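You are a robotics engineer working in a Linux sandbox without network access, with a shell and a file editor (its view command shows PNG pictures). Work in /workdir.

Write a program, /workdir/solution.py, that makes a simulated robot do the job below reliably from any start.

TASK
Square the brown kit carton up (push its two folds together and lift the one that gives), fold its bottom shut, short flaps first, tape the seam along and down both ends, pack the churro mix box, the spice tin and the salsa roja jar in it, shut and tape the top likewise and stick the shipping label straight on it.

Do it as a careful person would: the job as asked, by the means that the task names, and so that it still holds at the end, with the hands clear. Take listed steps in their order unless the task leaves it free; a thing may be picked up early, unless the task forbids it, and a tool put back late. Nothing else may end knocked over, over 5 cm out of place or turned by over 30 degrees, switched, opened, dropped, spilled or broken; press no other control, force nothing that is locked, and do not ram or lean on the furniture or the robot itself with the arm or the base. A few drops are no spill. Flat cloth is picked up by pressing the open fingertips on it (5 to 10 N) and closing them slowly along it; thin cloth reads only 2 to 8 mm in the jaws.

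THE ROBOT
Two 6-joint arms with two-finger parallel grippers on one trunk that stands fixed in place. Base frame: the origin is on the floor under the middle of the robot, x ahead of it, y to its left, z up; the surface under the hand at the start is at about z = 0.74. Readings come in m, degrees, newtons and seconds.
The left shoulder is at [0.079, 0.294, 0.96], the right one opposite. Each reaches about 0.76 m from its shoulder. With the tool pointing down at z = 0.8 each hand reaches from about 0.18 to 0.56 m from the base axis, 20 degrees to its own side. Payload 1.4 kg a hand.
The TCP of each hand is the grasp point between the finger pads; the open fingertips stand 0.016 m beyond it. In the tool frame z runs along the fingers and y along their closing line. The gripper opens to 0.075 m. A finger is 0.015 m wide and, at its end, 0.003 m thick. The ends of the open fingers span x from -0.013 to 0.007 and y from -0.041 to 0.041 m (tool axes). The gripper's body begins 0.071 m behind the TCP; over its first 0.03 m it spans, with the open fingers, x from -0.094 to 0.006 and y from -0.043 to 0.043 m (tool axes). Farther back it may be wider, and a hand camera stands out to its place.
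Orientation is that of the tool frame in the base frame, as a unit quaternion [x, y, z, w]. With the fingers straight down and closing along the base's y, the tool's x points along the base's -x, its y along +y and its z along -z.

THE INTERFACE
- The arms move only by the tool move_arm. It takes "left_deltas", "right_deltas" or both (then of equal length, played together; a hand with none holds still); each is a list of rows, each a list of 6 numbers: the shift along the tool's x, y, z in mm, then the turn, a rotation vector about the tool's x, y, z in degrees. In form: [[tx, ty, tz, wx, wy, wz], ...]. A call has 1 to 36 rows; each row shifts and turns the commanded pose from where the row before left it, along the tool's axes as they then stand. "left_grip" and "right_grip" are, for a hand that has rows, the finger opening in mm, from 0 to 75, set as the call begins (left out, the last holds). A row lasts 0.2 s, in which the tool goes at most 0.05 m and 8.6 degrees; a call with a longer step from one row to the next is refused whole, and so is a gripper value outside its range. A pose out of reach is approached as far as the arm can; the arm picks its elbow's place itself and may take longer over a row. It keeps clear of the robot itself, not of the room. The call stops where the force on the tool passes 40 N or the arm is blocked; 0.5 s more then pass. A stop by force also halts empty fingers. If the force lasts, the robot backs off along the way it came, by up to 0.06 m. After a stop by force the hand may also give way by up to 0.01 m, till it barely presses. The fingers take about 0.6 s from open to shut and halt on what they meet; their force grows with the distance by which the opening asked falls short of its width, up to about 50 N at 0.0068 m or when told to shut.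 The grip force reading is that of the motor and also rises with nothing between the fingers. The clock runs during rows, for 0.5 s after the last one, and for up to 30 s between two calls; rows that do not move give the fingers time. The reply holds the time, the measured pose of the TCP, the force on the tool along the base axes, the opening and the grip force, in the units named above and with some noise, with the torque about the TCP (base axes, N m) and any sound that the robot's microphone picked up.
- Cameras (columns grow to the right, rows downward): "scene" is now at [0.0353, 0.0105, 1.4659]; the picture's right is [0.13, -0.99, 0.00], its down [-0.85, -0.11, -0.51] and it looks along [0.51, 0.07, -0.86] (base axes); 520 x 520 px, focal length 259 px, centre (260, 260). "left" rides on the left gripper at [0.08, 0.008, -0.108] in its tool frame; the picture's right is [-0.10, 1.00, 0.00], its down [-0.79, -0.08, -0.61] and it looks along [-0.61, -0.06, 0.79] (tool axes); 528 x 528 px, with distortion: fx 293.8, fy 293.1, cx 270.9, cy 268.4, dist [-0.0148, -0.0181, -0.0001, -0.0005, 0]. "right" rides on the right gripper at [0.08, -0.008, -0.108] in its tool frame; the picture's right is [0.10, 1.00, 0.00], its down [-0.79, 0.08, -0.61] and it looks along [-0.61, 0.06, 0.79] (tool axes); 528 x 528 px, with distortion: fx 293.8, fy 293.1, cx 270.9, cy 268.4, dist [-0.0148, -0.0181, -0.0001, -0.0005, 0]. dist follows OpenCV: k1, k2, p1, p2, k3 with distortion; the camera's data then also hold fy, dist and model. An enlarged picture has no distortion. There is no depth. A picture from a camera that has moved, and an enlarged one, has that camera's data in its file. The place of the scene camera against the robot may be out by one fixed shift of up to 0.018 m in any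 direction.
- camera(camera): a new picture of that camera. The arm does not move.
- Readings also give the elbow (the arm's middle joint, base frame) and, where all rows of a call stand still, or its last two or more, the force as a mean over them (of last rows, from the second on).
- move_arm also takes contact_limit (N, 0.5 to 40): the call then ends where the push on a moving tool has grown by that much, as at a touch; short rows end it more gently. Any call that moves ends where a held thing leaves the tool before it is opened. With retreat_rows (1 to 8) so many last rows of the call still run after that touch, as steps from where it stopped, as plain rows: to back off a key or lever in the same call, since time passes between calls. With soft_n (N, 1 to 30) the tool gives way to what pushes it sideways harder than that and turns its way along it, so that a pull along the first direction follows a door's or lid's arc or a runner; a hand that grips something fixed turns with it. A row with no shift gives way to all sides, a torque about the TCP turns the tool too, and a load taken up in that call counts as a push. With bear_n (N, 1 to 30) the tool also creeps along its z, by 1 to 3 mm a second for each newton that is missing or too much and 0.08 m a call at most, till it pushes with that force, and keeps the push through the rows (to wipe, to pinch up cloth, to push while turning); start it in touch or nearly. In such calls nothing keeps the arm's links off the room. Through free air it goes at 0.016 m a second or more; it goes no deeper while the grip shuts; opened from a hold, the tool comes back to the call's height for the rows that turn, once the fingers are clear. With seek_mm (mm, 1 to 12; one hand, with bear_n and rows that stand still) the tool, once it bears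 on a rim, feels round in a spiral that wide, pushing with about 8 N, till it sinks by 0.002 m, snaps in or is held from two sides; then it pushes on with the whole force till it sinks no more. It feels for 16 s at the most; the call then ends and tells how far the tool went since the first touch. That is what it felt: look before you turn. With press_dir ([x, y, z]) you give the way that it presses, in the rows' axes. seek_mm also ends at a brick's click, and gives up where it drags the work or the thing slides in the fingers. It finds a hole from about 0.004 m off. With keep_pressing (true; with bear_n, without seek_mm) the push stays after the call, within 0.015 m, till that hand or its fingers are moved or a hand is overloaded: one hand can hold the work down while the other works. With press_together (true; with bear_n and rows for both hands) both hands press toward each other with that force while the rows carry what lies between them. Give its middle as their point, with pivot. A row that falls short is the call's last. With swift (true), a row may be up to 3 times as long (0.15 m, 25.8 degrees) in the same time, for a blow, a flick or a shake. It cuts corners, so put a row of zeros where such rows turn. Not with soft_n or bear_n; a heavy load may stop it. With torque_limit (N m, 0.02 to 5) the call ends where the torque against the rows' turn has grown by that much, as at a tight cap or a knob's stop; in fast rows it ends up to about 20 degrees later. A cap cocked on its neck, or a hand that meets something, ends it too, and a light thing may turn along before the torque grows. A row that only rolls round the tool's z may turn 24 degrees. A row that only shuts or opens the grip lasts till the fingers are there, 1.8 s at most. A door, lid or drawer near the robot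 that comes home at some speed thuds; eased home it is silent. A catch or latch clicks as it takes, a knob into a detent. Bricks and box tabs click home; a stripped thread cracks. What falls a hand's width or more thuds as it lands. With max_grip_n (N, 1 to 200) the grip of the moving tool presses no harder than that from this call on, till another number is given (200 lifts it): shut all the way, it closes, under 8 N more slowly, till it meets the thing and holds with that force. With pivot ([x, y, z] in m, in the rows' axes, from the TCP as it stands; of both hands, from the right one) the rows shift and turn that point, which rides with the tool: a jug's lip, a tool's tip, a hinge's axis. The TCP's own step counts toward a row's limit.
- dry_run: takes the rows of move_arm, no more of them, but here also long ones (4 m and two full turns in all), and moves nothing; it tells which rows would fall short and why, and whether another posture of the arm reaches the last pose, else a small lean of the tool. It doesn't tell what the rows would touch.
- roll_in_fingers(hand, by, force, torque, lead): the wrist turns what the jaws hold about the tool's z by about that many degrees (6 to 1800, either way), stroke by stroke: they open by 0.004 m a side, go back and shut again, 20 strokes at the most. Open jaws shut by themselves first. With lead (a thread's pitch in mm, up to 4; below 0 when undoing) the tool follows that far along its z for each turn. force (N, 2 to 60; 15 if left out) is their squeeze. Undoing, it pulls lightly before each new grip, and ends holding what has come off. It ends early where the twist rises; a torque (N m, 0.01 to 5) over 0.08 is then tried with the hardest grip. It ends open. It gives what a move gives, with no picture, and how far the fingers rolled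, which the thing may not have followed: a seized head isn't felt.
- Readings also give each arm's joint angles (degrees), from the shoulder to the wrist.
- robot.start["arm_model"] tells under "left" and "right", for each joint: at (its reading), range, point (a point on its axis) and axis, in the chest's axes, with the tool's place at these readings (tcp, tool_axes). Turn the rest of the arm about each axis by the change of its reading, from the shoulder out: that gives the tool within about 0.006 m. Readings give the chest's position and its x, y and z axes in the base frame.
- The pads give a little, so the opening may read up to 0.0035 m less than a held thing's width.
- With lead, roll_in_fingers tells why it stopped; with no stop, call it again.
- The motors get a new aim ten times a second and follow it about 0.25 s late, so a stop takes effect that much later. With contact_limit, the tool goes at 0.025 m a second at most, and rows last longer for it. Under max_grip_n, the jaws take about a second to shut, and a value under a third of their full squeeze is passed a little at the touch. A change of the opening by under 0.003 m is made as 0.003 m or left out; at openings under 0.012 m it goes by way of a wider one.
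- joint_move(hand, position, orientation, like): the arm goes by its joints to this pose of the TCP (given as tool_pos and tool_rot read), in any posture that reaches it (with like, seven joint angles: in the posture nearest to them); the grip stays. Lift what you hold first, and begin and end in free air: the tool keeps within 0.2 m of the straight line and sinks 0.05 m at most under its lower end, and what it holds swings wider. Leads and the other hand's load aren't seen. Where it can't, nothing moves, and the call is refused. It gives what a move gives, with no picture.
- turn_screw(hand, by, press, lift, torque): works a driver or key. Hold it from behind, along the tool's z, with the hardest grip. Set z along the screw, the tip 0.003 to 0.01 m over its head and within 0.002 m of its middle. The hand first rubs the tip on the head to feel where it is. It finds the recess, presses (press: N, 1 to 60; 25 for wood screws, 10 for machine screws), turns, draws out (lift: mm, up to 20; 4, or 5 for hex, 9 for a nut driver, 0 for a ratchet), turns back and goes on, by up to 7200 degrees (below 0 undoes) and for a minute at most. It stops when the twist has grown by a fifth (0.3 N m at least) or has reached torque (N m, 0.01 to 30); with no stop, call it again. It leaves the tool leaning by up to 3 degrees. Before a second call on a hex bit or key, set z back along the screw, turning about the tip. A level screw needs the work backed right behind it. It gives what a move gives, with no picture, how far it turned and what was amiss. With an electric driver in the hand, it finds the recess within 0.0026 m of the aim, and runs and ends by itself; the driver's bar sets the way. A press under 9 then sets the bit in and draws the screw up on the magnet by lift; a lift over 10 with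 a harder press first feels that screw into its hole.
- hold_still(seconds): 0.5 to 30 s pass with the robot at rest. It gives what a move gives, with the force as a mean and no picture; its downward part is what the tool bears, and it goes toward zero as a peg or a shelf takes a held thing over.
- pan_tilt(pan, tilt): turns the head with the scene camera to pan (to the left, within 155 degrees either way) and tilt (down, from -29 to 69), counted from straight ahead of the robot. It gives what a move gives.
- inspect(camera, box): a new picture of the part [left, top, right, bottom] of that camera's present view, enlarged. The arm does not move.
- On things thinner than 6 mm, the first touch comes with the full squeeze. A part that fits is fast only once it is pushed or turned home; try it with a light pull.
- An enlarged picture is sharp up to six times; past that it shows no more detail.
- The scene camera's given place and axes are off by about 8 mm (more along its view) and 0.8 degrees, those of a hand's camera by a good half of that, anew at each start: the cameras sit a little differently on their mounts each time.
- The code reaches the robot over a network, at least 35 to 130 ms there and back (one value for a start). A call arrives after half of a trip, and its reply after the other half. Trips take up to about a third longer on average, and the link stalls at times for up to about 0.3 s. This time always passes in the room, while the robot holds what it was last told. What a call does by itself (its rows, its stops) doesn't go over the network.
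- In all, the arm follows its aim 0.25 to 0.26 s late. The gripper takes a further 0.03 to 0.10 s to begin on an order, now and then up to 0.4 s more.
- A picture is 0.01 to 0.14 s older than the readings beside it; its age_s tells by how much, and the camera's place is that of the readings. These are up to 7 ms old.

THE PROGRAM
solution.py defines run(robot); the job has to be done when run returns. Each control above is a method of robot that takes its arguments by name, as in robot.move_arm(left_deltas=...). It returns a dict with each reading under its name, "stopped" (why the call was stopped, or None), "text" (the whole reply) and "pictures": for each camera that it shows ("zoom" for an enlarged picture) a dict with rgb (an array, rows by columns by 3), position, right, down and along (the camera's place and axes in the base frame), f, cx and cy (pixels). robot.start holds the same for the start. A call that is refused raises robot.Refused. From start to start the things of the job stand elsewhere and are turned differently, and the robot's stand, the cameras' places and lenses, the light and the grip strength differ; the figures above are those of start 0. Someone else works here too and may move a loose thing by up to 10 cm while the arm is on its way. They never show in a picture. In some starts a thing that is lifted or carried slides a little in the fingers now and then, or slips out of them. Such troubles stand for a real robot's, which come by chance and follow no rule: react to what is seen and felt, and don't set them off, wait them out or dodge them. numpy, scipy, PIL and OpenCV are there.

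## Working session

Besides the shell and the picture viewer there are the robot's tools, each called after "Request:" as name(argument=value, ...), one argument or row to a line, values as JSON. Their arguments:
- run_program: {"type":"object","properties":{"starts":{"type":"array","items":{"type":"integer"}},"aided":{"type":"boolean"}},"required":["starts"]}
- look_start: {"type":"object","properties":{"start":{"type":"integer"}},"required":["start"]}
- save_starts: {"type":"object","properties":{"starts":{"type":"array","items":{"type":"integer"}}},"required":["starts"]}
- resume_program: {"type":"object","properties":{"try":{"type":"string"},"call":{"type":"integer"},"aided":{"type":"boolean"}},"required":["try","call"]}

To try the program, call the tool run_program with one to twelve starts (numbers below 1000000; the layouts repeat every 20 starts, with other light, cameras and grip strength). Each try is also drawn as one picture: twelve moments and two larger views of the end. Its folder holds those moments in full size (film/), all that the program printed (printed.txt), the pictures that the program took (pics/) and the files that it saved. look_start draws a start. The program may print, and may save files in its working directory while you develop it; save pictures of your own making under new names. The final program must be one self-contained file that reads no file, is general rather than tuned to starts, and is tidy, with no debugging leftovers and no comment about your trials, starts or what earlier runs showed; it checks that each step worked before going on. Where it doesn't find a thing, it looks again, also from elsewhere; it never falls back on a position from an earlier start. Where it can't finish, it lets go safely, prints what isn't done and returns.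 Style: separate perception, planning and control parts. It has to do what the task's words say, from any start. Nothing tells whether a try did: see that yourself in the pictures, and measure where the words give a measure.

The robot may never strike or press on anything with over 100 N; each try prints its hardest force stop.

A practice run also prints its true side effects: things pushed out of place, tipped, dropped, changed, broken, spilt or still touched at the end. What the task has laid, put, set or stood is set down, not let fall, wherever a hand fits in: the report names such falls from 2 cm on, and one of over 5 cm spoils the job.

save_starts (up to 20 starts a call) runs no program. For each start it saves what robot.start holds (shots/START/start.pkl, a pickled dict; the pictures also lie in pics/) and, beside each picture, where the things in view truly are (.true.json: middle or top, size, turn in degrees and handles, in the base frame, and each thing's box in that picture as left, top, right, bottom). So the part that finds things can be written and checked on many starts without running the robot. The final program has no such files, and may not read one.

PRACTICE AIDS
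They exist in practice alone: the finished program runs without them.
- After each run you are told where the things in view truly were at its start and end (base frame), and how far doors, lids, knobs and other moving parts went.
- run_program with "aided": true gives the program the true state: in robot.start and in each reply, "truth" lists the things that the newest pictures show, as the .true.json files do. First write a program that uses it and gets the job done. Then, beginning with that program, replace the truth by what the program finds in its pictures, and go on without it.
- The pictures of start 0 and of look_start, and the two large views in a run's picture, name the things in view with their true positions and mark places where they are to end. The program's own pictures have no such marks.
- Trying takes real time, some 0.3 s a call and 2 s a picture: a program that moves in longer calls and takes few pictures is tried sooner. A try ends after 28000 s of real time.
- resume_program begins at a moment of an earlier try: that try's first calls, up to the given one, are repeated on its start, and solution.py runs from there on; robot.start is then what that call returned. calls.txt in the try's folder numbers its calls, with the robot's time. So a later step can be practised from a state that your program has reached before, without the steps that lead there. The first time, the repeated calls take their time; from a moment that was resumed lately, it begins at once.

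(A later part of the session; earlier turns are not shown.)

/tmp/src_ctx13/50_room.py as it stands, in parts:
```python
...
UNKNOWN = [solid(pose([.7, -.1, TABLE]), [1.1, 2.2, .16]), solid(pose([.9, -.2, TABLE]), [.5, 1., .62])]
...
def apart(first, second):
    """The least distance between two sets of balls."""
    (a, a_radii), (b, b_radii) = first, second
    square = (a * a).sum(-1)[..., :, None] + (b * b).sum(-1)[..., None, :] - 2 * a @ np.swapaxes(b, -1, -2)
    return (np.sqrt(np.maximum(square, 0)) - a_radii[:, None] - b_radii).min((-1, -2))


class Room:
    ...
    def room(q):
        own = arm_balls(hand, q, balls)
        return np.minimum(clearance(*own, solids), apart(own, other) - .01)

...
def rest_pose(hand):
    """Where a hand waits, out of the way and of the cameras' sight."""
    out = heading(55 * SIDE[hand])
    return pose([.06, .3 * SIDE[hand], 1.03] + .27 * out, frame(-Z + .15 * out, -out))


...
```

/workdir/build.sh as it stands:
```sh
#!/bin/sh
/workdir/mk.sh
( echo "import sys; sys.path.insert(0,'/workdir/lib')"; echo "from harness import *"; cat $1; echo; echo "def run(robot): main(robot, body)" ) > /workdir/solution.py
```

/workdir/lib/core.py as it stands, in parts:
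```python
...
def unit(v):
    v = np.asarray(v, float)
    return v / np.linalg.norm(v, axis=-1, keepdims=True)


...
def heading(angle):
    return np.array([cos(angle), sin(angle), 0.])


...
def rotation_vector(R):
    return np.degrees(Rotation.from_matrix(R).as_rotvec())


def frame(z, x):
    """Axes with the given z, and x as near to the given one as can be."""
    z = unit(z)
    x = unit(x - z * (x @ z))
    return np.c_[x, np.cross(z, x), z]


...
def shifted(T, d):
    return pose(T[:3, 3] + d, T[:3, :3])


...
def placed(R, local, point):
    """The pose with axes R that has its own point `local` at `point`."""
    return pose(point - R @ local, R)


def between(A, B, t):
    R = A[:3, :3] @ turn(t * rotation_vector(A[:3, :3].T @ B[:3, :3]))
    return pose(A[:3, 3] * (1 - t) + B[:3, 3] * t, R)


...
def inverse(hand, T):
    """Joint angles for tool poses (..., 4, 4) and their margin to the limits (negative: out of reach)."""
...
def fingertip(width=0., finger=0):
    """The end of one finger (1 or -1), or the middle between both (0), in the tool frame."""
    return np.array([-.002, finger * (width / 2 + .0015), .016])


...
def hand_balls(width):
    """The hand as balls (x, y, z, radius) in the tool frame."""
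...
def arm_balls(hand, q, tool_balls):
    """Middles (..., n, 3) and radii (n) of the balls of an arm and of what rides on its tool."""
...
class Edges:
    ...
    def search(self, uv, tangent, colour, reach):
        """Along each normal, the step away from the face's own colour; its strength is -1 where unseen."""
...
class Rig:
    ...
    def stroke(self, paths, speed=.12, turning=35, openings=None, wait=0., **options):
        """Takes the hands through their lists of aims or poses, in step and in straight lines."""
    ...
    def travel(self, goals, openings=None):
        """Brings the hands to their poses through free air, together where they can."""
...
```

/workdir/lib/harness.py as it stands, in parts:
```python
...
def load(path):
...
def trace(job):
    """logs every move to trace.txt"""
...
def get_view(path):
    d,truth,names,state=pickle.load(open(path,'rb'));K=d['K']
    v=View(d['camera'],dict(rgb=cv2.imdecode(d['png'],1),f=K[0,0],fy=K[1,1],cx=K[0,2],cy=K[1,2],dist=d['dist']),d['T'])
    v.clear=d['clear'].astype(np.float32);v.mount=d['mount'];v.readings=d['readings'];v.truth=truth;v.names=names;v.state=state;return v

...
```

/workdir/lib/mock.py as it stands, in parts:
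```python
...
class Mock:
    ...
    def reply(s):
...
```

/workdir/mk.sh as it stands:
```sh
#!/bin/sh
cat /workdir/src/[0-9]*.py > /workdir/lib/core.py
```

```bash
cd /workdir; for s in 0 3 4 7; do echo == $s; grep "glide\|bear\|sight \|FAIL\|see seal/tape\|see whole/seal" runs/051_start$s/log.txt | awk '/see seal\/tape/{p=1} p' | head -21 | sed 's/None //; s/  */ /g' | cut -c1-125; done; W=140 ./tt 051 12 358 371
```

```text
== 0
[252 373s] see seal/tape 0.50 on its op [412 -167 -84] c92 [90 90 90 90] err [7 -2 -1] c88 [90 93 90 92]
[254 380s] sight [] True at [175 -1 -39] true [177 -4 -33] box[-7 2 1] F [-0 -2 0] e [13 -3 9]
[255 381s] glide [ -0.185 112. 0.012] at [138 3 -47] true [139 3 -40] box[-7 2 1] F [0 -1 1] e [13 -3 9]
[256 382s] bear [ -0.185 112. ] True at [126 2 -48] true [129 -1 -37] box[-7 2 1] F [-7 2 -2] e [18 -0 5]
[257 383s] bear [ -0.145 112. ] True at [126 -5 -16] true [129 -5 -6] box[-8 2 1] F [-6 -1 0] e [19 -0 5]
[258 385s] glide [ -0.098 100. 0.012] at [96 2 29] true [92 1 40] box[-8 2 1] F [1 -2 1] e [19 -0 5]
[259 386s] bear [ -0.098 100. ] True at [99 -13 15] true [90 -10 17] box[-8 2 1] F [-0 1 -6] e [19 -4 17]
[260 388s] bear [-0.065 95. ] True at [66 -1 16] true [59 1 15] box[-8 2 1] F [-1 1 -7] e [19 -4 18]
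[261 389s] bear [-0.02 92. ] True at [21 -1 16] true [14 2 16] box[-8 2 1] F [-1 1 -7] e [19 -4 18]
[264 396s] bear [ 0.02 68. ] False at [-22 -1 16] true [-37 16 17] box[-18 1 1] F [-1 0 -6] e [19 -4 19]
[265 398s] bear [ 0.06 40. ] False at [-60 0 16] true [-85 19 15] box[-18 1 1] F [-1 -0 -7] e [19 -4 19]
[266 400s] bear [0.1 2. ] False at [-109 1 -26] true [-150 25 -37] box[-20 -10 1] F [-1 -0 -1] e [19 -4 19]
[267 402s] glide [0.145 2. 0.012] at [-136 1 -3] true [-179 25 -18] box[-20 -10 1] F [-0 -0 -1] e [19 -4 19]
[270 409s] FAIL whole/seal/tape/stroke stopped in row 8 (left hand): the arm was blocked (hand on something outside); the com
== 3
[178 291s] see seal/tape 0.65 on its op [421 -168 -85] c92 [90 90 90 90] err [-8 -11 -1] c87 [90 92 90 92]
[181 300s] sight [] True at [159 3 -49] true [160 2 -51] box[8 11 1] F [-0 -1 0] e [-2 2 -1]
[182 301s] glide [ -0.185 112. 0.012] at [139 2 -46] true [142 -0 -48] box[8 11 1] F [-0 -0 -0] e [-2 2 -1]
[183 303s] bear [ -0.185 112. ] True at [125 3 -59] true [128 -8 -46] box[7 21 2] F [-5 1 -1] e [13 11 -14]
[184 304s] bear [ -0.145 112. ] False at [125 -8 -16] true [128 -21 -4] box[7 24 2] F [-6 1 -0] e [18 11 -15]
[185 306s] glide [ -0.098 100. 0.012] at [97 1 29] true [92 -15 41] box[7 21 2] F [0 -0 -0] e [18 11 -15]
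[186 307s] bear [ -0.098 100. ] False at [100 -18 15] true [92 -27 16] box[7 21 2] F [-1 2 -7] e [18 6 -1]
[187 309s] bear [-0.065 95. ] True at [63 -4 16] true [57 -11 14] box[7 21 2] F [-1 2 -7] e [18 6 1]
[188 310s] bear [-0.02 92. ] True at [18 -2 16] true [15 -7 13] box[7 21 2] F [-1 1 -7] e [18 6 1]
[191 317s] bear [ 0.02 68. ] True at [-25 0 16] true [-26 -6 16] box[7 21 2] F [-0 1 -7] e [18 6 1]
[192 319s] bear [ 0.06 40. ] True at [-58 -1 16] true [-59 -4 14] box[7 21 2] F [-1 -0 -6] e [18 6 2]
[193 321s] bear [0.1 2. ] True at [-100 0 15] true [-100 -3 12] box[7 21 2] F [-1 -0 -6] e [18 6 5]
[194 323s] glide [0.145 2. 0.012] at [-136 2 -5] true [-138 -0 -9] box[7 21 2] F [-0 -0 -0] e [18 6 5]
[198 332s] bear [0.145 2. ] True at [-125 -8 -5] true [-125 -10 -10] box[7 19 2] F [5 0 -0] e [10 6 5]
[199 333s] bear [0.185 2. ] True at [-126 -2 -40] true [-124 -4 -45] box[7 19 2] F [7 0 -1] e [9 6 5]
[200 334s] glide [0.195 2. 0.008] at [-135 -0 -55] true [-128 -3 -60] box[7 19 2] F [0 0 -0] e [9 6 5]
[203 342s] glide [ 0.2 65. 0.05] at [-174 1 -61] true [-173 -0 -67] box[7 16 2] F [-0 -0 -1] e [9 6 5]
[210 354s] see whole/seal 0.64 on its op [420 -163 -84] c92 [90 90 90 90] err [-9 -11 -1] c87 [90 92 90 92]
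[254 438s] FAIL turn_over/roll_up/lead/grip_flap the jaws missed a flap
[322 524s] FAIL _run_code/whole/pack/pick_for_packing the spice tin could not be picked up
[348 548s] FAIL _run_code/whole/pack/pick_for_packing the spice tin could not be picked up
== 4
[241 343s] see seal/tape 0.60 on its op [410 -167 -82] c92 [90 90 90 90] err [1 2 1] c87 [90 90 90 90]
[243 349s] sight [] True at [169 6 -35] true [164 3 -26] box[-1 -2 -1] F [-0 2 -1] e [7 6 10]
[244 350s] glide [ -0.185 112. 0.012] at [140 1 -46] true [136 -3 -40] box[-1 -2 -1] F [-1 1 -1] e [7 6 10]
[245 351s] bear [ -0.185 112. ] True at [126 0 -45] true [127 -4 -35] box[-1 -1 -1] F [-7 3 -3] e [9 7 8]
[246 352s] bear [ -0.145 112. ] True at [126 -7 -16] true [126 -12 -6] box[-1 0 -1] F [-7 1 -1] e [11 7 8]
[247 355s] glide [ -0.098 100. 0.012] at [99 2 31] true [89 -7 41] box[-1 -2 -1] F [-0 1 -1] e [11 7 8]
[248 356s] bear [ -0.098 100. ] False at [99 -15 15] true [88 -16 16] box[-1 -2 -1] F [-1 2 -7] e [11 3 20]
[249 357s] bear [-0.065 95. ] True at [62 -4 16] true [51 -7 14] box[-1 -2 -1] F [-1 2 -8] e [11 3 21]
[250 358s] bear [-0.02 92. ] True at [15 -2 16] true [5 -6 13] box[-1 -2 -1] F [-1 1 -7] e [11 3 21]
[253 365s] bear [ 0.02 68. ] True at [-23 3 16] true [-40 2 15] box[-5 -3 -1] F [-1 -0 -7] e [11 3 18]
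[254 367s] bear [ 0.06 40. ] True at [-58 3 16] true [-81 4 12] box[-6 -3 -1] F [-1 -1 -7] e [11 3 13]
[255 369s] bear [0.1 2. ] True at [-103 4 17] true [-114 6 10] box[-7 14 -0] F [-0 -0 -8] e [11 3 5]
[256 371s] glide [0.145 2. 0.012] at [-135 -2 -1] true [-153 -1 -10] box[-4 4 -0] F [-0 0 -1] e [11 3 5]
[261 380s] bear [0.145 2. ] False at [-102 -16 -2] true [-124 -18 -12] box[-4 2 -1] F [1 -0 -0] e [11 3 5]
[262 381s] bear [0.145 2. 8. ] False at [-124 -17 -1] true [-124 -16 -11] box[-4 2 -1] F [2 -0 -0] e [-13 3 5]
[263 382s] bear [0.185 2. ] True at [-125 -5 -30] true [-125 -6 -39] box[-4 2 -1] F [7 1 -3] e [-15 3 5]
[264 383s] glide [0.195 2. 0.008] at [-135 0 -44] true [-129 -3 -52] box[-4 2 -1] F [1 0 -2] e [-15 3 5]
[267 391s] glide [ 0.2 65. 0.05] at [-176 1 -54] true [-164 1 -45] box[-4 2 -0] F [-0 2 -3] e [-15 3 5]
[276 408s] see whole/seal 0.51 on its op [406 -164 -82] c92 [90 90 90 90] err [-0 1 0] c87 [90 90 90 90]
[353 525s] FAIL _run_code/whole/pack/pick_for_packing the spice tin could not be picked up
[379 547s] FAIL _run_code/whole/pack/pick_for_packing the spice tin could not be picked up
== 7
[207 334s] see seal/tape 0.40 on its op [400 -169 -86] c91 [90 90 90 90] err [-5 -2 1] c88 [90 91 90 91]
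[209 340s] sight [] True at [171 -5 -42] true [171 -7 -39] box[5 2 -1] F [-0 0 -0] e [8 -5 5]
[210 341s] glide [ -0.185 112. 0.012] at [139 2 -45] true [137 1 -39] box[5 2 -1] F [-0 0 -1] e [8 -5 5]
[211 342s] bear [ -0.185 112. ] True at [126 -0 -46] true [128 -2 -39] box[5 2 -1] F [-7 2 -2] e [9 -5 4]
[212 343s] bear [ -0.145 112. ] True at [126 -6 -20] true [129 -7 -12] box[5 2 -1] F [-6 -2 1] e [10 -5 4]
[213 346s] glide [ -0.098 100. 0.012] at [97 2 30] true [94 -3 36] box[5 2 -1] F [0 -0 -0] e [10 -5 4]
[214 347s] bear [ -0.098 100. ] True at [99 -10 15] true [93 -9 14] box[5 2 -1] F [-1 1 -6] e [10 -7 13]
[215 348s] bear [-0.065 95. ] True at [65 -1 16] true [60 -1 14] box[5 2 -1] F [-1 1 -7] e [10 -7 14]
[216 350s] bear [-0.02 92. ] True at [20 0 16] true [14 -2 15] box[5 2 -1] F [-1 -0 -6] e [10 -7 14]
[219 357s] bear [ 0.02 68. ] True at [-22 2 16] true [-30 9 15] box[-4 2 -1] F [-1 -1 -6] e [10 -7 13]
[220 359s] bear [ 0.06 40. ] True at [-59 1 16] true [-73 7 15] box[-4 2 -1] F [-1 -0 -7] e [10 -7 11]
[221 361s] bear [0.1 2. ] True at [-103 2 16] true [-114 9 12] box[-4 9 -1] F [-0 0 -7] e [10 -7 6]
[222 363s] glide [0.145 2. 0.012] at [-135 0 -3] true [-152 5 -11] box[-3 2 -1] F [-1 -0 -1] e [10 -7 6]
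[226 371s] bear [0.145 2. ] False at [-127 0 -2] true [-152 6 -11] box[-3 2 -1] F [9 1 -1] e [19 -7 6]
[227 372s] bear [0.145 2. 8. ] False at [-126 0 -2] true [-154 6 -11] box[-3 2 -1] F [8 0 -1] e [19 -7 6]
[228 373s] bear [0.185 2. ] False at [-127 3 -49] true [-163 8 -56] box[-3 2 -1] F [9 1 -1] e [30 -7 6]
[229 375s] glide [0.195 2. 0.008] at [-181 18 -53] true [-216 20 -60] box[-3 2 -1] F [7 1 -1] e [30 -7 6]
[233 384s] glide [ 0.2 65. 0.05] at [-220 8 -63] true [-246 13 -60] box[-3 2 -1] F [4 -5 4] e [30 -7 6]
[242 396s] see whole/seal 0.47 on its op [396 -171 -87] c92 [90 90 90 90] err [-1 -4 0] c88 [90 91 90 91]
[242 396s] FAIL _run_module_as_main/_run_code/whole/seal the tape does not hold the flaps
[243 401s] FAIL recover/let_go/back_off/stroke stopped in row 17 (right hand): the arm was blocked (forearm on something outs
358 wrapd/bear R lag[-12 2 -24] F[4 -0 -2] w22 | [327 -182 866] -86 90 c89 [90 91 90 92] heard: rip 
359 wrapd/glide R lag[0 2 4] F[-1 1 -3] w22 | [327 -185 866] -85 90 c89 [90 91 90 92]  
360 tape/travel/grip L lag[-1 0 -0] F[-1 0 1] w0 | [327 -185 866] -85 90 c89 [90 91 90 92]  
361 seal/tape/travel L lag[-2 0 -0] F[1 -0 3] w0 | [327 -185 866] -85 90 c89 [90 91 90 92]  
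362 seal/tape L lag[-2 -2 -1] F[-2 -1 3] w0 | [327 -185 866] -85 90 c89 [90 91 90 92]  
363 wrapd/bear R lag[-12 1 4] F[1 0 -4] w22 | [327 -185 866] -85 90 c89 [90 91 90 92]  
364 wrapd/bear R lag[-5 -3 5] F[2 -1 -4] w22 | [327 -185 866] -85 90 c89 [90 91 90 92]  
365 wrapd/bear R lag[-17 1 12] F[9 -2 1] w22 | [327 -185 866] -85 90 c89 [90 91 90 92]  
366 wrapd/glide R lag[-43 21 22] F[7 0 0] w22 | [327 -185 866] -85 90 c89 [90 91 90 92] heard: snap 
367 tape/lift_left L lag[15 15 87] F[0 0 -1] w0 | [327 -185 866] -85 90 c89 [90 91 90 92]  
368 lift_left/rest/travel L lag[31 3 -106] F[0 -0 2] w0 | [327 -185 866] -85 90 c89 [90 91 90 92]  
370 wrapd/glide R lag[-45 7 6] F[7 -4 -3] w22 | [327 -185 866] -85 90 c89 [90 91 90 92]  
```

```bash
cd /workdir; ls runs/051_start0/film runs/051_start3/snap* runs/051_start4/snap* runs/051_start0/view_2[6-9]*; W=150 ./tt 051 0 256 266; python - <<'EOF'
import sys;sys.path.insert(0,'lib')
from harness import *
ims=[cv2.imread(glob.glob(f'runs/051_start{s}/snap*')[0]) for s in (3,4)]
for p in sorted(glob.glob('runs/051_start0/view_2[7-9]*'))[:1]+sorted(glob.glob('runs/051_start7/view_24*'))[1:2]: ims.append(get_view(p).rgb[...,::-1]);print(p)
cv2.imwrite('m.png',np.hstack([cv2.resize(i,(int(i.shape[1]*380/i.shape[0]),380),interpolation=cv2.INTER_AREA) for i in ims]))
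EOF
```

```text
runs/051_start3/snap_211.png
runs/051_start3/snap_427l.png
runs/051_start3/snap_430r.png
runs/051_start3/snap_432.png
runs/051_start4/snap_277.png
runs/051_start4/snap_457l.png
runs/051_start4/snap_460r.png
runs/051_start4/snap_462.png

runs/051_start0/film:
00_0s.png
01_15s.png
02_71s.png
03_93s.png
04_116s.png
05_139s.png
06_182s.png
07_216s.png
08_255s.png
09_299s.png
10_369s.png
11_427s.png
256 wrapd/bear R lag[-4 -1 4] F[8 -0 -3] w22 | [329 -174 866] -83 91 c88 [90 93 90 92] heard: rip 
257 wrapd/bear R lag[-1 -5 -8] F[7 4 -6] w22 | [328 -174 867] -83 91 c88 [90 93 90 92] heard: rip 
258 wrapd/glide R lag[-2 2 1] F[-0 0 -6] w22 | [328 -174 866] -83 91 c88 [90 93 90 92]  
259 wrapd/bear R lag[1 -9 -12] F[-2 -1 0] w22 | [328 -174 866] -83 91 c88 [90 93 90 92] heard: rip 
260 wrapd/bear R lag[1 -1 -1] F[2 0 4] w22 | [328 -174 866] -83 91 c88 [90 93 90 92] heard: rip 
261 wrapd/bear R lag[1 -1 -0] F[2 -1 1] w22 | [328 -174 866] -83 91 c88 [90 93 90 92] heard: rip 
262 tape/lift_left L lag[2 1 2] F[-4 -3 -0] w42 | [321 -175 866] -83 90 c88 [90 93 90 92]  
263 lift_left/rest/travel L lag[-2 1 -2] F[-4 4 3] w42 | [321 -175 866] -83 90 c88 [90 93 90 92]  
264 wrapd/bear R lag[-2 -1 -1] F[3 -1 1] w22 | [318 -175 866] -83 90 c88 [90 93 90 92]  
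265 wrapd/bear R lag[-0 0 1] F[-0 1 2] w22 | [318 -175 866] -83 90 c88 [90 93 90 92]  
266 wrapd/bear R lag[-9 1 -42] F[6 -2 -2] w22 | [316 -186 866] -83 90 c88 [90 93 90 92] heard: snap 
runs/051_start7/view_242.pklls: cannot access 'runs/051_start0/view_2[6-9]*': No such file or directory
```

View /workdir/m.png

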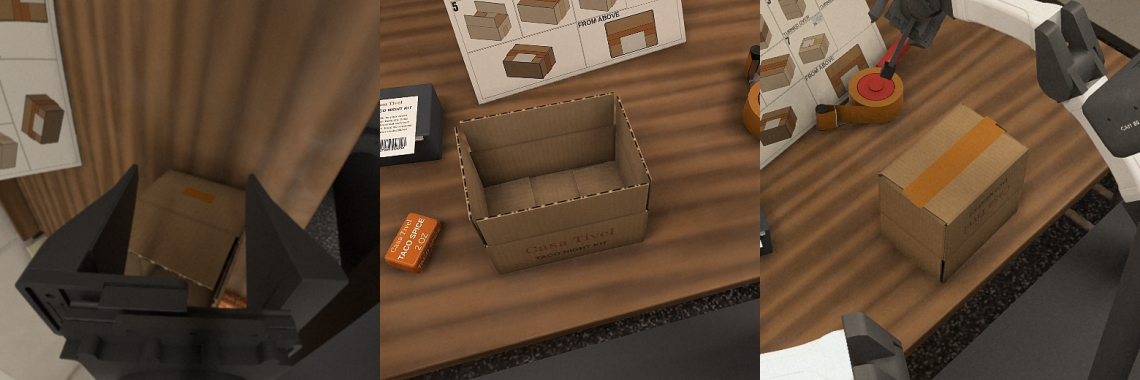

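```bash
cd /workdir; python - <<'EOF'
import cv2,numpy as np
f=['3/snap_427l','3/snap_430r','4/snap_457l','4/snap_460r']
a=np.hstack([cv2.resize(cv2.imread(f'runs/051_start{p}.png')[130:430,110:410],(360,360)) for p in f])
b=np.hstack([cv2.resize(cv2.imread(f'runs/051_start{p}.png'),(720,560))[60:500] for p in ('3/snap_211','4/snap_277')])
cv2.imwrite('m.png',np.vstack([a,b]))
EOF
```

```text
(no output)
```

View /workdir/m.png

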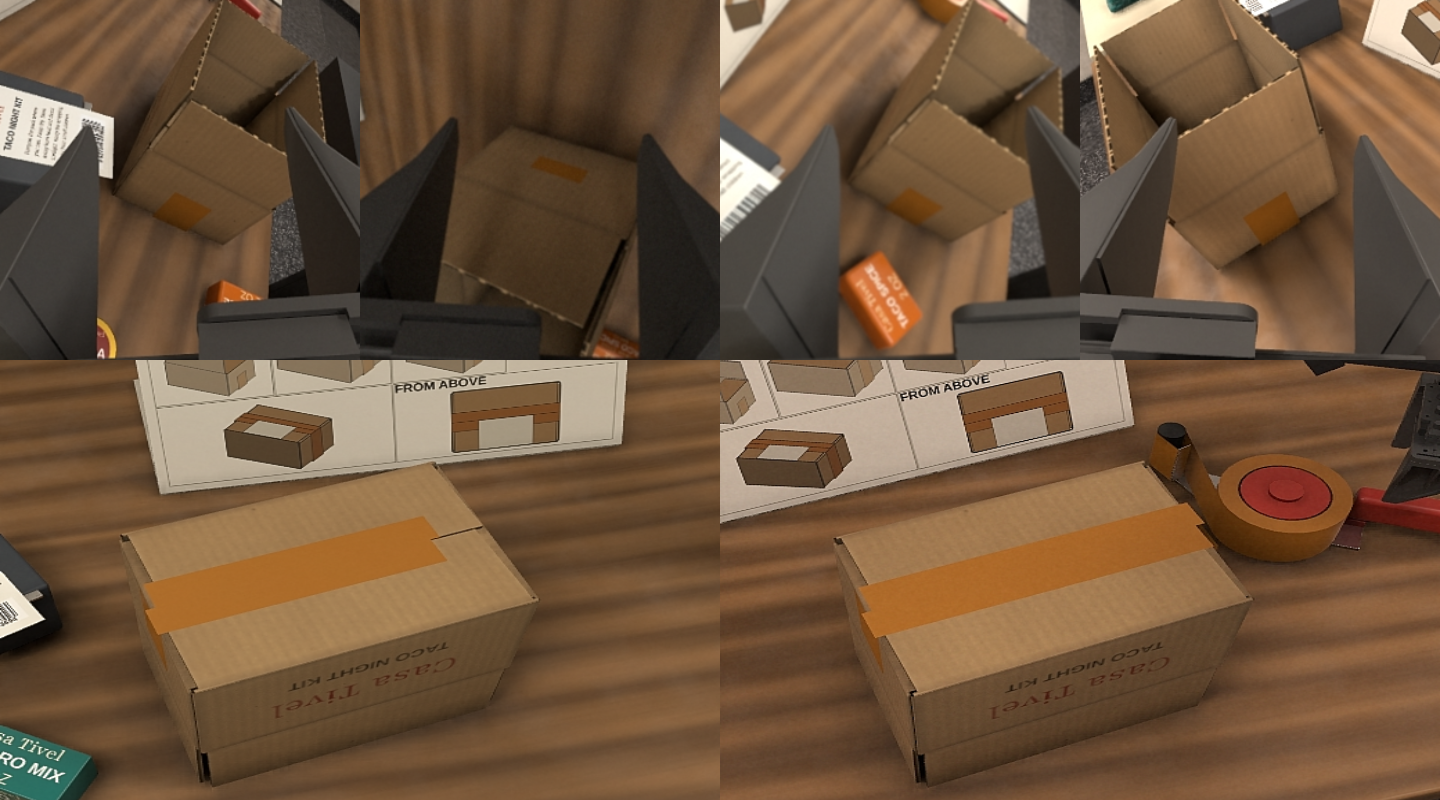

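```bash
cd /workdir; awk -F'[][ ]' '$2>=216 && $2<=263' runs/051_start12/log.txt | grep -v confirm | cut -c1-140; W=130 ./tt 051 12 231 256 | grep slf
```

```text
[216 338s] glide [ -0.185 112.      0.035] None at [158 3 -45] true [131 -25 -30] box[15 4 6] F [1 -3 1] e [39 0 0]
[216 338s] FAIL _run_code/whole/seal/tape the tape did not take on the right wall
[228 357s]  see whole/recover 0.45 on its op [418 -169 -85] c91 [90 90 50 50] err [-8 -3 0] c87 [53 91 53 92]
[231 364s]  see shut_long_flaps/expect_carton 0.48 on its op [418 -167 -85] c94 [90 90 50 50] err [-9 -2 -0] c87 [53 91 53 92]
[263 400s]  see seal/tape 0.09 on its op [388 -144 -75] c91 [90 90 90 90] err [8 25 12] c87 [55 91 90 92]
234 seal/slf L lag[-1 -2 5] F[-1 -1 2] w60 | [350 -172 866] -85 90 c87 [53 91 53 92]  
235 seal/slf/grip L lag[-2 -2 3] F[-0 0 -0] w0 | [350 -172 866] -85 90 c87 [53 91 53 92]  
236 slf/fold R lag[-0 1 -2] F[1 5 1] w0 | [350 -172 866] -85 90 c87 [53 91 53 92]  
237 slf/fold R lag[0 -36 -34] F[1 -0 0] w0 | [338 -173 866] -85 90 c87 [53 91 57 92]  
238 slf/fold R lag[0 -31 -29] F[-1 5 2] w0 | [320 -173 866] -86 90 c87 [53 91 61 92]  
239 slf/fold R lag[2 -30 -20] F[-0 -1 1] w0 | [304 -173 866] -87 90 c87 [53 91 66 92]  
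240 slf/fold R lag[2 -29 -21] F[-0 -1 2] w0 | [304 -173 866] -87 90 c87 [53 91 67 92]  
241 slf/fold R lag[4 -11 -11] F[-1 -2 1] w0 | [303 -173 866] -87 90 c87 [53 91 70 92]  
242 slf/fold R lag[4 -7 -1] F[-1 -8 5] w0 | [309 -173 867] -87 90 c87 [53 91 87 92]  
243 seal/slf L lag[-2 -2 3] F[-0 -0 -0] w0 R lag[5 -8 -6] F[-1 -2 17] w0 | [309 -173 866] -87 90 c87 [53 91 90 92]  
244 seal/slf/grip L lag[-2 -3 3] F[1 0 0] w30 | [309 -173 866] -87 90 c87 [57 91 90 92]  
245 seal/slf L lag[0 -2 -5] F[-5 -2 -2] w30 | [309 -173 866] -87 90 c87 [53 91 90 92]  
246 seal/slf L lag[-0 0 2] F[1 0 1] w0 | [309 -173 866] -87 90 c87 [53 91 90 92]  
247 slf/fold L lag[1 -2 2] F[-0 -1 1] w0 R lag[5 -8 -6] F[1 -3 17] w0 | [309 -173 866] -87 90 c87 [53 91 90 92]  
248 slf/fold L lag[-19 9 -29] F[-4 -5 -0] w0 R lag[4 -16 -6] F[1 2 20] w0 | [303 -173 866] -87 90 c87 [64 91 90 92]  
249 slf/fold L lag[-17 6 -27] F[-2 -4 1] w0 R lag[4 -16 -6] F[-1 3 16] w0 | [303 -173 866] -87 90 c87 [71 91 90 92]  
250 slf/fold L lag[-14 11 -20] F[-1 -2 1] w0 R lag[4 -17 -6] F[-0 4 18] w0 | [303 -173 866] -87 90 c87 [69 91 90 92]  
251 slf/fold L lag[-13 11 -18] F[1 -0 1] w0 R lag[4 -17 -6] F[-1 2 17] w0 | [302 -173 866] -87 90 c87 [61 91 90 92]  
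252 slf/fold L lag[-11 3 -20] F[-1 -0 3] w0 R lag[4 -16 -6] F[-0 1 19] w0 | [302 -173 866] -87 90 c87 [53 91 90 92]  
253 slf/fold L lag[-5 1 -5] F[-2 1 5] w0 R lag[3 -15 -6] F[1 1 18] w0 | [302 -173 866] -87 90 c87 [54 91 90 92]  
254 seal/slf L lag[1 7 -0] F[5 5 10] w0 R lag[4 -14 -6] F[1 -0 18] w0 | [302 -173 866] -87 90 c87 [61 91 90 92]  
255 seal/slf L lag[-4 -2 -3] F[0 -0 15] w42 | [302 -173 866] -87 90 c87 [55 91 90 92]  
256 seal/slf R lag[-0 1 -1] F[0 1 -0] w0 | [303 -173 866] -87 90 c87 [55 91 90 92]  
```

```bash
cd /workdir; grep "FAIL" runs/051_start2/log.txt | cut -c1-120; W=140 ./tt 051 2 120 175 | grep "slf" | head -20;  grep "see " runs/051_start2/log.txt | tail -9 | head -4 | cut -c1-140
```

```text
[171 264s] FAIL whole/seal/shut_long_flaps/fold a long flap does not give
[189 285s] FAIL seal/fold_short_flaps/overbend_short_flaps/planned no way to fold the short flaps
[192 290s] FAIL seal/fold_short_flaps/overbend_short_flaps/planned no way to fold the short flaps
[194 292s] FAIL seal/fold_short_flaps/overbend_short_flaps/planned no way to fold the short flaps
151 slf/travel/grip L lag[0 1 2] F[-3 -0 -1] w60 | [359 -168 866] -82 90 c88 [-0 90 -0 92]  
152 seal/slf/travel L lag[0 0 -2] F[-0 -0 1] w60 R lag[-4 -1 -1] F[1 0 0] w0 | [359 -168 866] -82 90 c88 [-0 90 -0 92]  
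156 seal/slf L lag[-0 -0 3] F[2 1 1] w60 | [359 -168 866] -82 90 c88 [-0 90 -0 92]  
157 seal/slf/grip L lag[-1 -1 0] F[-0 -1 -0] w3 | [362 -168 866] -83 90 c88 [-0 90 -0 92]  
158 slf/fold R lag[-3 2 0] F[0 5 2] w0 L lag[-1 -2 -1] F[-5 -2 1] w3 | [362 -168 867] -83 90 c88 [-0 90 -0 92]  
159 slf/fold R lag[-2 -10 -14] F[0 7 2] w0 L lag[-3 1 -1] F[1 -1 6] w3 | [361 -168 866] -83 90 c87 [0 90 32 92]  
160 slf/fold R lag[-1 -7 -14] F[-1 9 4] w0 L lag[-3 -2 -2] F[-3 -6 3] w3 | [358 -169 866] -84 89 c87 [2 90 44 92]  
161 slf/fold R lag[2 -5 -4] F[-0 1 2] w0 L lag[-3 -4 -2] F[1 -4 5] w3 | [355 -169 866] -85 89 c87 [2 90 55 92]  
162 slf/fold R lag[4 -28 -14] F[0 -0 2] w0 L lag[-5 9 -1] F[0 -1 3] w3 | [370 -165 867] -83 90 c87 [-1 90 34 92]  
163 slf/fold R lag[6 -21 -24] F[0 -7 -2] w0 L lag[-4 9 -1] F[-1 -0 4] w3 | [376 -162 867] -81 89 c87 [-1 90 34 92]  
164 slf/fold R lag[6 -20 -23] F[0 2 0] w0 L lag[-4 9 -1] F[-4 -0 2] w3 | [376 -162 867] -81 89 c87 [-1 90 34 92]  
165 slf/fold R lag[5 -22 -24] F[1 0 -0] w0 L lag[-4 9 -1] F[-1 0 4] w3 | [376 -162 867] -81 89 c87 [-1 90 34 92]  
166 slf/fold R lag[5 -22 -24] F[-0 -1 0] w0 L lag[-4 9 -1] F[-2 -0 3] w3 | [376 -162 867] -81 90 c87 [-1 90 34 92]  
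167 slf/fold R lag[5 -22 -24] F[1 -0 -0] w0 L lag[-4 9 -1] F[-2 -0 3] w3 | [376 -162 867] -81 90 c87 [-1 90 34 92]  
168 slf/fold R lag[5 -22 -24] F[0 -0 0] w0 L lag[-4 9 -1] F[-1 -1 3] w3 | [376 -162 867] -81 90 c87 [-1 90 34 92]  
169 slf/fold R lag[5 -22 -24] F[-0 -1 0] w0 L lag[-4 9 -1] F[-2 -0 3] w3 | [376 -162 867] -81 90 c87 [-1 90 34 92]  
170 slf/fold R lag[4 -22 -24] F[0 1 1] w0 L lag[-4 9 -1] F[-1 -1 2] w3 | [376 -162 867] -81 90 c87 [-1 90 34 92]  
171 slf/fold R lag[4 -23 -25] F[-0 1 0] w0 L lag[-4 9 -1] F[-1 -0 4] w3 | [376 -162 867] -81 90 c87 [-1 90 34 92]  
[138 229s]  see fold_short_flaps/overbend_short_flaps 0.56 on its op [386 -30 -68] c93 [90 90 0 0] err [-8 -6 -1] c87 [-0 99 -0 99]
[142 235s]  see lead/expect_carton 0.42 on its op [382 -21 -68] c86 [90 90 0 0] err [-12 3 -1] c87 [-0 99 -0 99]
[150 243s]  see shift/lead 0.63 on its op [432 -160 -83] c87 [90 90 0 0] err [-3 -2 -1] c88 [-0 90 -0 92]
[153 249s]  see shut_long_flaps/expect_carton 0.79 on its op [433 -163 -85] c90 [90 90 0 0] err [-2 -6 -3] c88 [-0 90 -0 92]
```

```bash
cd /workdir; cat src/50_room.py | sed -n '1,110p'; cat > dev/z4.py <<'EOF'
def body(robot):
    b=Job(robot);rig=b.rig;trace(b);b.room.solids['unknown']=UNKNOWN
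    rig.travel({h:rest_pose(h) for h in HANDS},{LEFT:.06,RIGHT:0})
    r=np.random.default_rng(1);out=[];shown=0
    def rows(A,poses):
        R=[]
        for T in poses:
            s=inv(A)@T;R.append(np.r_[1000*s[:3,3],rotation_vector(s[:3,:3])].tolist());A=T
        return R
    def att(hand,p):
        for _ in range(500):
            z=unit(-Z+r.normal(0,.45,3)*[1,1,0]+[.3,-.3*SIDE[hand],0]);T=placed(frame(z,heading(r.uniform(0,360))),fingertip(),p)
            if inverse(hand,T)[1]>12: return T
    for n in range(4):
        p=np.array([.36,-.09,.97]);L=att(LEFT,p);w=(.06,0,.042,.06)[n]
        rig.travel({LEFT:L},{LEFT:w});lb=arm_balls(LEFT,inverse(LEFT,rig.commanded[LEFT])[0],hand_balls(w))
        for m in range(40):
            d=unit([r.normal(0,.6),-1,r.normal(0,.5)]);T=att(RIGHT,p+.05*d)
            if T is None: continue
            line=np.array([shifted(T,s*d) for s in np.arange(.16,-.08,-.004)]);q,mg=inverse(RIGHT,line)
            D=np.array([apart(arm_balls(RIGHT,x,hand_balls(0)),lb) for x in q])
            if D[0]<.07 or D.min()>0: continue
            k=np.argmax(D<.065);line,D,mg=line[k-1:k+33],D[k-1:k+33],mg[k-1:k+33]
            if mg.min()<3: continue
            t=robot.dry_run(right_deltas=rows(rig.commanded[RIGHT],[shifted(line[0],.1*d),*line]))['text']
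            out.append((rig.commanded[LEFT],w,line,D,t));last=line,D,t
            if shown<3: say(t[:700]);shown+=1
        pickle.dump(out,open('probe.pkl','wb'))
    line,D,t=last
    rig.travel({RIGHT:line[0]});k=np.argmax(D<.004) or -1
    rig.stroke({RIGHT:[line[k]]},speed=.05);say(D[k],rig.reply['text'][:1500]);say({k:v for k,v in rig.reply.items() if k not in('text','pictures','truth')})
    say('lag',rig.lag(RIGHT),rig.lag(LEFT))
    rig.stroke({RIGHT:[line[0]]},speed=.05);say('lag after',rig.lag(RIGHT),rig.lag(LEFT))
EOF
./build.sh dev/z4.py
```

```text
# ======================================================================================
# Planning: clearance and routes
# ======================================================================================

NO_BALLS = np.zeros((0, 4))
PEDESTAL = [(pose([0, 0, .9]), np.array([.06, .06, .6])), (pose([.03, .01, 1.5]), np.array([.09, .12, .09]))]


class Aim:
    """A tool pose, with the force that a point of the tool is to exert there."""

    def __init__(self, T, force=(0, 0, 0), at=fingertip()):
        self.T, self.force, self.at = T, np.array(force, float), at

    def toward(self, other, t):
        return Aim(between(self.T, other.T, t), self.force * (1 - t) + other.force * t, other.at)


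def solid(T, size, middle=(0, 0, 0)):
    """An obstacle: a pose and half sizes."""
    return T @ pose(middle), np.asarray(size) / 2


def sheets(faces):
    """Obstacles for boards with these faces."""
    solids = []
    for a, b, c, d in faces:
        axes = frame(np.cross(b - a, d - a), b - a)
        solids.append(solid(pose((a + c) / 2, axes), [np.linalg.norm(b - a), np.linalg.norm(d - a), BOARD]))
    return solids


UNKNOWN = [solid(pose([.7, -.1, TABLE]), [1.1, 2.2, .16]), solid(pose([.9, -.2, TABLE]), [.5, 1., .62])]


def leaflet_solids(place):
    foot = planar(*place, TABLE) @ pose([0, 0, 0], rot(X, -LEAFLET_LEAN))
    return [solid(foot, [LEAFLET_SIZE[0], .06, LEAFLET_SIZE[1]], [0, .03, LEAFLET_SIZE[1] / 2])]


def thing_solids(name, T):
    if name == GUN:
        return [solid(T, [.12, .022, .034]), solid(T, [.1, .1, .058], ROLL), solid(T, [.075, .06, .058], [.21, -.02, 0]),
                solid(T, [.07, .05, .01], [.06, .02, -.024])]
    if name == LABEL:
        return [solid(T, LABEL_SIZE + [0, 0, .004])]
    return [solid(T, GOODS[name])]


def thing_balls(name, T):
    """A thing as balls, in the frame in which it has the pose T."""
    if name == GUN:
        balls = [(x, 0, 0, .017) for x in (-.045, -.015, .015, .045)]
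        balls += [(*(ROLL + .03 * heading(a)), .028) for a in range(0, 360, 45)]
        balls += [(*(p + z * Z), .012) for p in (ROLLER, (.215, -.01, 0), (.195, -.02, 0)) for z in (-.017, 0, .017)]
    else:
        size = LABEL_SIZE + .004 if name == LABEL else GOODS[name]
        radius = size.min() / 2
        balls = [(*((size / 2 - radius) * [x, y, 0]), radius) for x in (-1, 0, 1) for y in (-1, 0, 1)]
    balls = np.array(balls)
    return np.c_[apply(T, balls[:, :3]), balls[:, 3]]


def clearance(middles, radii, solids):
    """The least distance between balls (..., n, 3) and obstacles."""
    least = np.full(middles.shape[:-2], 1.)
    for T, half in solids:
        over = np.abs((middles - T[:3, 3]) @ T[:3, :3]) - half
        distance = np.sqrt((np.maximum(over, 0) ** 2).sum(-1)) + np.minimum(over.max(-1), 0)
        least = np.minimum(least, (distance - radii).min(-1))
    return least


def apart(first, second):
    """The least distance between two sets of balls."""
    (a, a_radii), (b, b_radii) = first, second
    square = (a * a).sum(-1)[..., :, None] + (b * b).sum(-1)[..., None, :] - 2 * a @ np.swapaxes(b, -1, -2)
    return (np.sqrt(np.maximum(square, 0)) - a_radii[:, None] - b_radii).min((-1, -2))


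class Room:
    """The obstacles by name."""

    def __init__(self):
        self.solids = {"table": [solid(pose([.7, -.1, TABLE - .058]), [1.1, 2.2, .1])], "robot": PEDESTAL}

    def without(self, *names):
        return [s for name, solids in self.solids.items() if name not in names for s in solids]


def ease(hand, poses, balls, solids):
    """For tool poses (..., 4, 4): the joints' margin and the clearance of the arm."""
    q, margin = inverse(hand, poses)
    clear = np.full(margin.shape, -1.)
    if (margin > 0).any():
        clear[margin > 0] = clearance(*arm_balls(hand, q[margin > 0], balls), solids)
    return margin, clear


def merit(hand, strokes, balls, solids, enough=.02):
    """For strokes (n, steps, 4, 4): positive where all steps are in reach and clear, 1 where they amply are."""
    strokes = np.asarray(strokes)
    result = np.minimum((inverse(hand, strokes)[1].min(-1) - 3) / 12, 1)
    for part in np.array_split(np.flatnonzero(result > 0), 1 + len(result) * strokes.shape[1] // 2000):
        if len(part):
            result[part] = np.minimum(result[part], ease(hand, strokes[part], balls, solids)[1].min(-1) / enough)
    return result
```

Request:
run_program(
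  starts=[7],
)

```text
start 7: the program ran to its end; ended at 39 s after 93 calls; force stops 0; side effects: none; picture: runs/054_start7/film.png
truly, at the start (base frame, m): brown kit carton middle [0.433, -0.083, 0.742], turned -72.0 degrees; churro mix box middle [0.374, 0.121, 0.759], turned -42.0 degrees; brown kit carton inside top [0.391, -0.097, 0.818], turned -72.0 degrees; spice tin middle [0.496, 0.271, 0.756], turned 59.0 degrees; salsa roja jar middle [0.507, 0.117, 0.76], turned -73.0 degrees; shipping label middle [0.626, 0.145, 0.815], turned -116.0 degrees; brown kit carton front bottom flap middle [0.349, -0.111, 0.742], turned to 0.0 degrees (shut 90.0, open 0.0); brown kit carton back bottom flap middle [0.395, -0.253, 0.751], turned to 0.0 degrees (shut 90.0, open 0.0); brown kit carton left bottom flap middle [0.342, -0.076, 0.748], turned to 0.0 degrees (shut 90.0, open 0.0); brown kit carton back wall middle [0.48, -0.226, 0.751], turned to 178.0 degrees (shut 90.0, open 0.0); brown kit carton left wall middle [0.423, -0.05, 0.748], turned to 2.0 degrees (shut 90.0, open 0.0); brown kit carton front top flap middle [0.518, -0.056, 0.742], turned to 0.0 degrees (shut 90.0, open 0.0); brown kit carton left top flap middle [0.503, -0.024, 0.748], turned to 0.0 degrees (shut 90.0, open 0.0); brown kit carton back top flap middle [0.564, -0.198, 0.751], turned to 0.0 degrees (shut 90.0, open 0.0); red tape gun middle [0.49, -0.447, 0.769], turned 20.0 degrees; label feeder middle [0.649, 0.134, 0.777], turned -116.0 degrees
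truly, at the end (base frame, m): brown kit carton middle [0.433, -0.083, 0.742], turned -72.0 degrees; churro mix box middle [0.374, 0.121, 0.759], turned -42.0 degrees; brown kit carton inside top [0.391, -0.097, 0.818], turned -72.0 degrees; spice tin middle [0.496, 0.271, 0.756], turned 59.0 degrees; salsa roja jar middle [0.507, 0.117, 0.76], turned -73.0 degrees; shipping label middle [0.626, 0.145, 0.815], turned -116.0 degrees; brown kit carton left bottom flap middle [0.342, -0.076, 0.748], turned to 0.0 degrees (shut 90.0, open 0.0); brown kit carton front bottom flap middle [0.349, -0.111, 0.742], turned to 0.0 degrees (shut 90.0, open 0.0); brown kit carton left wall middle [0.423, -0.05, 0.748], turned to 2.0 degrees (shut 90.0, open 0.0); brown kit carton back wall middle [0.48, -0.226, 0.751], turned to 178.0 degrees (shut 90.0, open 0.0); brown kit carton back top flap middle [0.564, -0.198, 0.751], turned to 0.0 degrees (shut 90.0, open 0.0); brown kit carton left top flap middle [0.503, -0.024, 0.748], turned to 0.0 degrees (shut 90.0, open 0.0); brown kit carton back bottom flap middle [0.395, -0.253, 0.751], turned to 0.0 degrees (shut 90.0, open 0.0); brown kit carton front top flap middle [0.518, -0.056, 0.742], turned to 0.0 degrees (shut 90.0, open 0.0); red tape gun middle [0.49, -0.447, 0.769], turned 20.0 degrees; carton leaflet middle [0.839, -0.18, 0.873], turned -88.0 degrees
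truly, parts that move: brown kit carton front bottom flap turns from 90 (shut) to 0 (open) degrees: 0 at the start, 0 to 0 on the way, 0 at the end; brown kit carton back bottom flap turns from 90 (shut) to 0 (open) degrees: 0 at the start, 0 to 0 on the way, 0 at the end; brown kit carton left bottom flap turns from 90 (shut) to 0 (open) degrees: 0 at the start, 0 to 0 on the way, 0 at the end; brown kit carton back wall turns from 90 (shut) to 0 (open) degrees: 178 at the start, 178 to 178 on the way, 178 at the end; brown kit carton left wall turns from 90 (shut) to 0 (open) degrees: 2 at the start, 2 to 2 on the way, 2 at the end; brown kit carton front top flap turns from 90 (shut) to 0 (open) degrees: 0 at the start, 0 to 0 on the way, 0 at the end; brown kit carton left top flap turns from 90 (shut) to 0 (open) degrees: 0 at the start, 0 to 0 on the way, 0 at the end; brown kit carton back top flap turns from 90 (shut) to 0 (open) degrees: 0 at the start, 0 to 0 on the way, 0 at the end
```

```bash
cd /workdir; cut -c1-900 runs/054_start7/log.txt | grep -v "^left_\|^right_\|^chest\|^clock" | head -40
```

```text
[4 6s] right hand would fall short: row 1, 2 (row 1: joint 4 at its end (1 is at the shoulder); short by 0.117 m and 46.0 degrees; another posture of the arm reaches the last pose)
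[5 6s] right hand would fall short: row 32, 33, 34, 35 (row 32: the arm would meet the other arm; short by 0.004 m and 0.0 degrees; no clear posture reaches the last pose from here; it does with the tool turned by [9.0, 9.0, 8.0] degrees about the base axes)
[6 6s] every row is in reach
[92 37s] 0.0024573185013071173 clock: 36.6
right joints allow a turn about the tool's z of: [190.0, -50.0]
[92 37s] {'stopped': None, 'clock': 36.6, 'left_tool_pos': [0.356, -0.0807, 0.9798], 'left_tool_rot': [0.884, 0.34, 0.096, 0.306], 'left_contact_force': [1.7, -2.4, 0.0], 'left_moment': [0.02, 0.01, 0.01], 'left_gripper_width': 0.0595, 'left_grasp_force': 0.1, 'left_joint angles': [58.8, 16.1, 0.0, 97.0, 29.8, 94.3, -80.6], 'left_elbow': [0.108, 0.22, 1.2139], 'right_tool_pos': [0.4414, -0.1805, 1.0003], 'right_tool_rot': [-0.614, 0.642, -0.14, 0.437], 'right_contact_force': [1.2, -1.1, 1.9], 'right_moment': [-0.04, 0.06, 0.06], 'right_gripper_width': 0.0, 'right_grasp_force': 38.1, 'right_joint angles': [21.6, -11.4, 0.0, 129.4, 7.4, 86.5, -64.0], 'right_elbow': [0.0301, -0.3121, 1.2189], "right joints allow a turn about the tool's z of": [190.0, -50.0], 'chest position': [-0.0, 0.0, 0.9599], 'chest axes': [[1.0, 0.0, 0.0], [0.0, 1.0, 0.0], [0.0, 0.0, 1.0]]}
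[92 37s] lag [-0.001  0.     0.001] [-0.001 -0.     0.003]
[93 39s] lag after [ 0.001 -0.001 -0.   ] [-0.001 -0.     0.003]
[93 39s] end
```

```bash
cd /workdir; cat > dev/m8.py <<'EOF'
import sys;sys.path.insert(0,'lib')
from harness import *
P=pickle.load(open('runs/054_start7/probe.pkl','rb'));rows=[]
for L,w,line,D,t in P:
    m=re.search(r'row (\d+): the arm would meet the other arm; short by ([\d.]+)',t)
    if m:
        k=int(m.group(1))-2
        if k<1: continue
        short=float(m.group(2));T=between(line[k],line[k-1],min(short/.004,1))
        a=arm_balls(LEFT,inverse(LEFT,L)[0],hand_balls(w));b=arm_balls(RIGHT,inverse(RIGHT,T)[0],hand_balls(0))
        M=np.linalg.norm(a[0][:,None]-b[0],axis=-1)-a[1][:,None]-b[1];i,j=np.unravel_index(M.argmin(),M.shape)
        rows.append((round(M.min()*1e3),int(w*1e3),int(i),int(j)))
    elif 'every row' in t: rows.append((-99+0*round(D.min()*1e3),int(w*1e3),round(D.min()*1e3),-1))
print(len(hand_balls(0)),len(P));print(sorted(rows,reverse=True))
EOF
python dev/m8.py
```

```text
50 81
[(4, 60, 62, 59), (3, 0, 62, 46), (-1, 60, 62, 46), (-8, 60, 27, 35), (-9, 0, 61, 46), (-10, 60, 29, 27), (-13, 0, 62, 44), (-15, 0, 33, 39), (-16, 60, 32, 39), (-16, 60, 32, 37), (-16, 60, 30, 27), (-18, 60, 43, 46), (-18, 60, 32, 29), (-19, 60, 31, 29), (-21, 42, 33, 34), (-22, 60, 32, 39), (-22, 60, 29, 29), (-22, 42, 33, 34), (-23, 60, 32, 39), (-23, 60, 31, 37), (-23, 42, 30, 29), (-24, 60, 31, 31), (-24, 42, 31, 31), (-25, 42, 34, 35), (-26, 60, 32, 39), (-27, 42, 40, 37), (-28, 42, 32, 39), (-30, 0, 35, 39), (-38, 42, 34, 35), (-99, 60, 6, -1), (-99, 60, -5, -1), (-99, 60, -8, -1), (-99, 60, -10, -1), (-99, 60, -11, -1), (-99, 60, -12, -1), (-99, 60, -14, -1), (-99, 60, -15, -1), (-99, 60, -15, -1), (-99, 60, -21, -1), (-99, 60, -22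, -1), (-99, 60, -24, -1), (-99, 60, -25, -1), (-99, 60, -25, -1), (-99, 60, -30, -1), (-99, 42, 0, -1), (-99, 42, -14, -1), (-99, 42, -14, -1), (-99, 42, -20, -1), (-99, 42, -24, -1), (-99, 42, -25, -1), (-99, 42, -26, -1), (-99, 42, -26, -1), (-99, 42, -26, -1), (-99, 42, -29, -1), (-99, 42, -33, -1), (-99, 42, -35, -1), (-99, 0, 7, -1), (-99, 0, -27, -1)]
```

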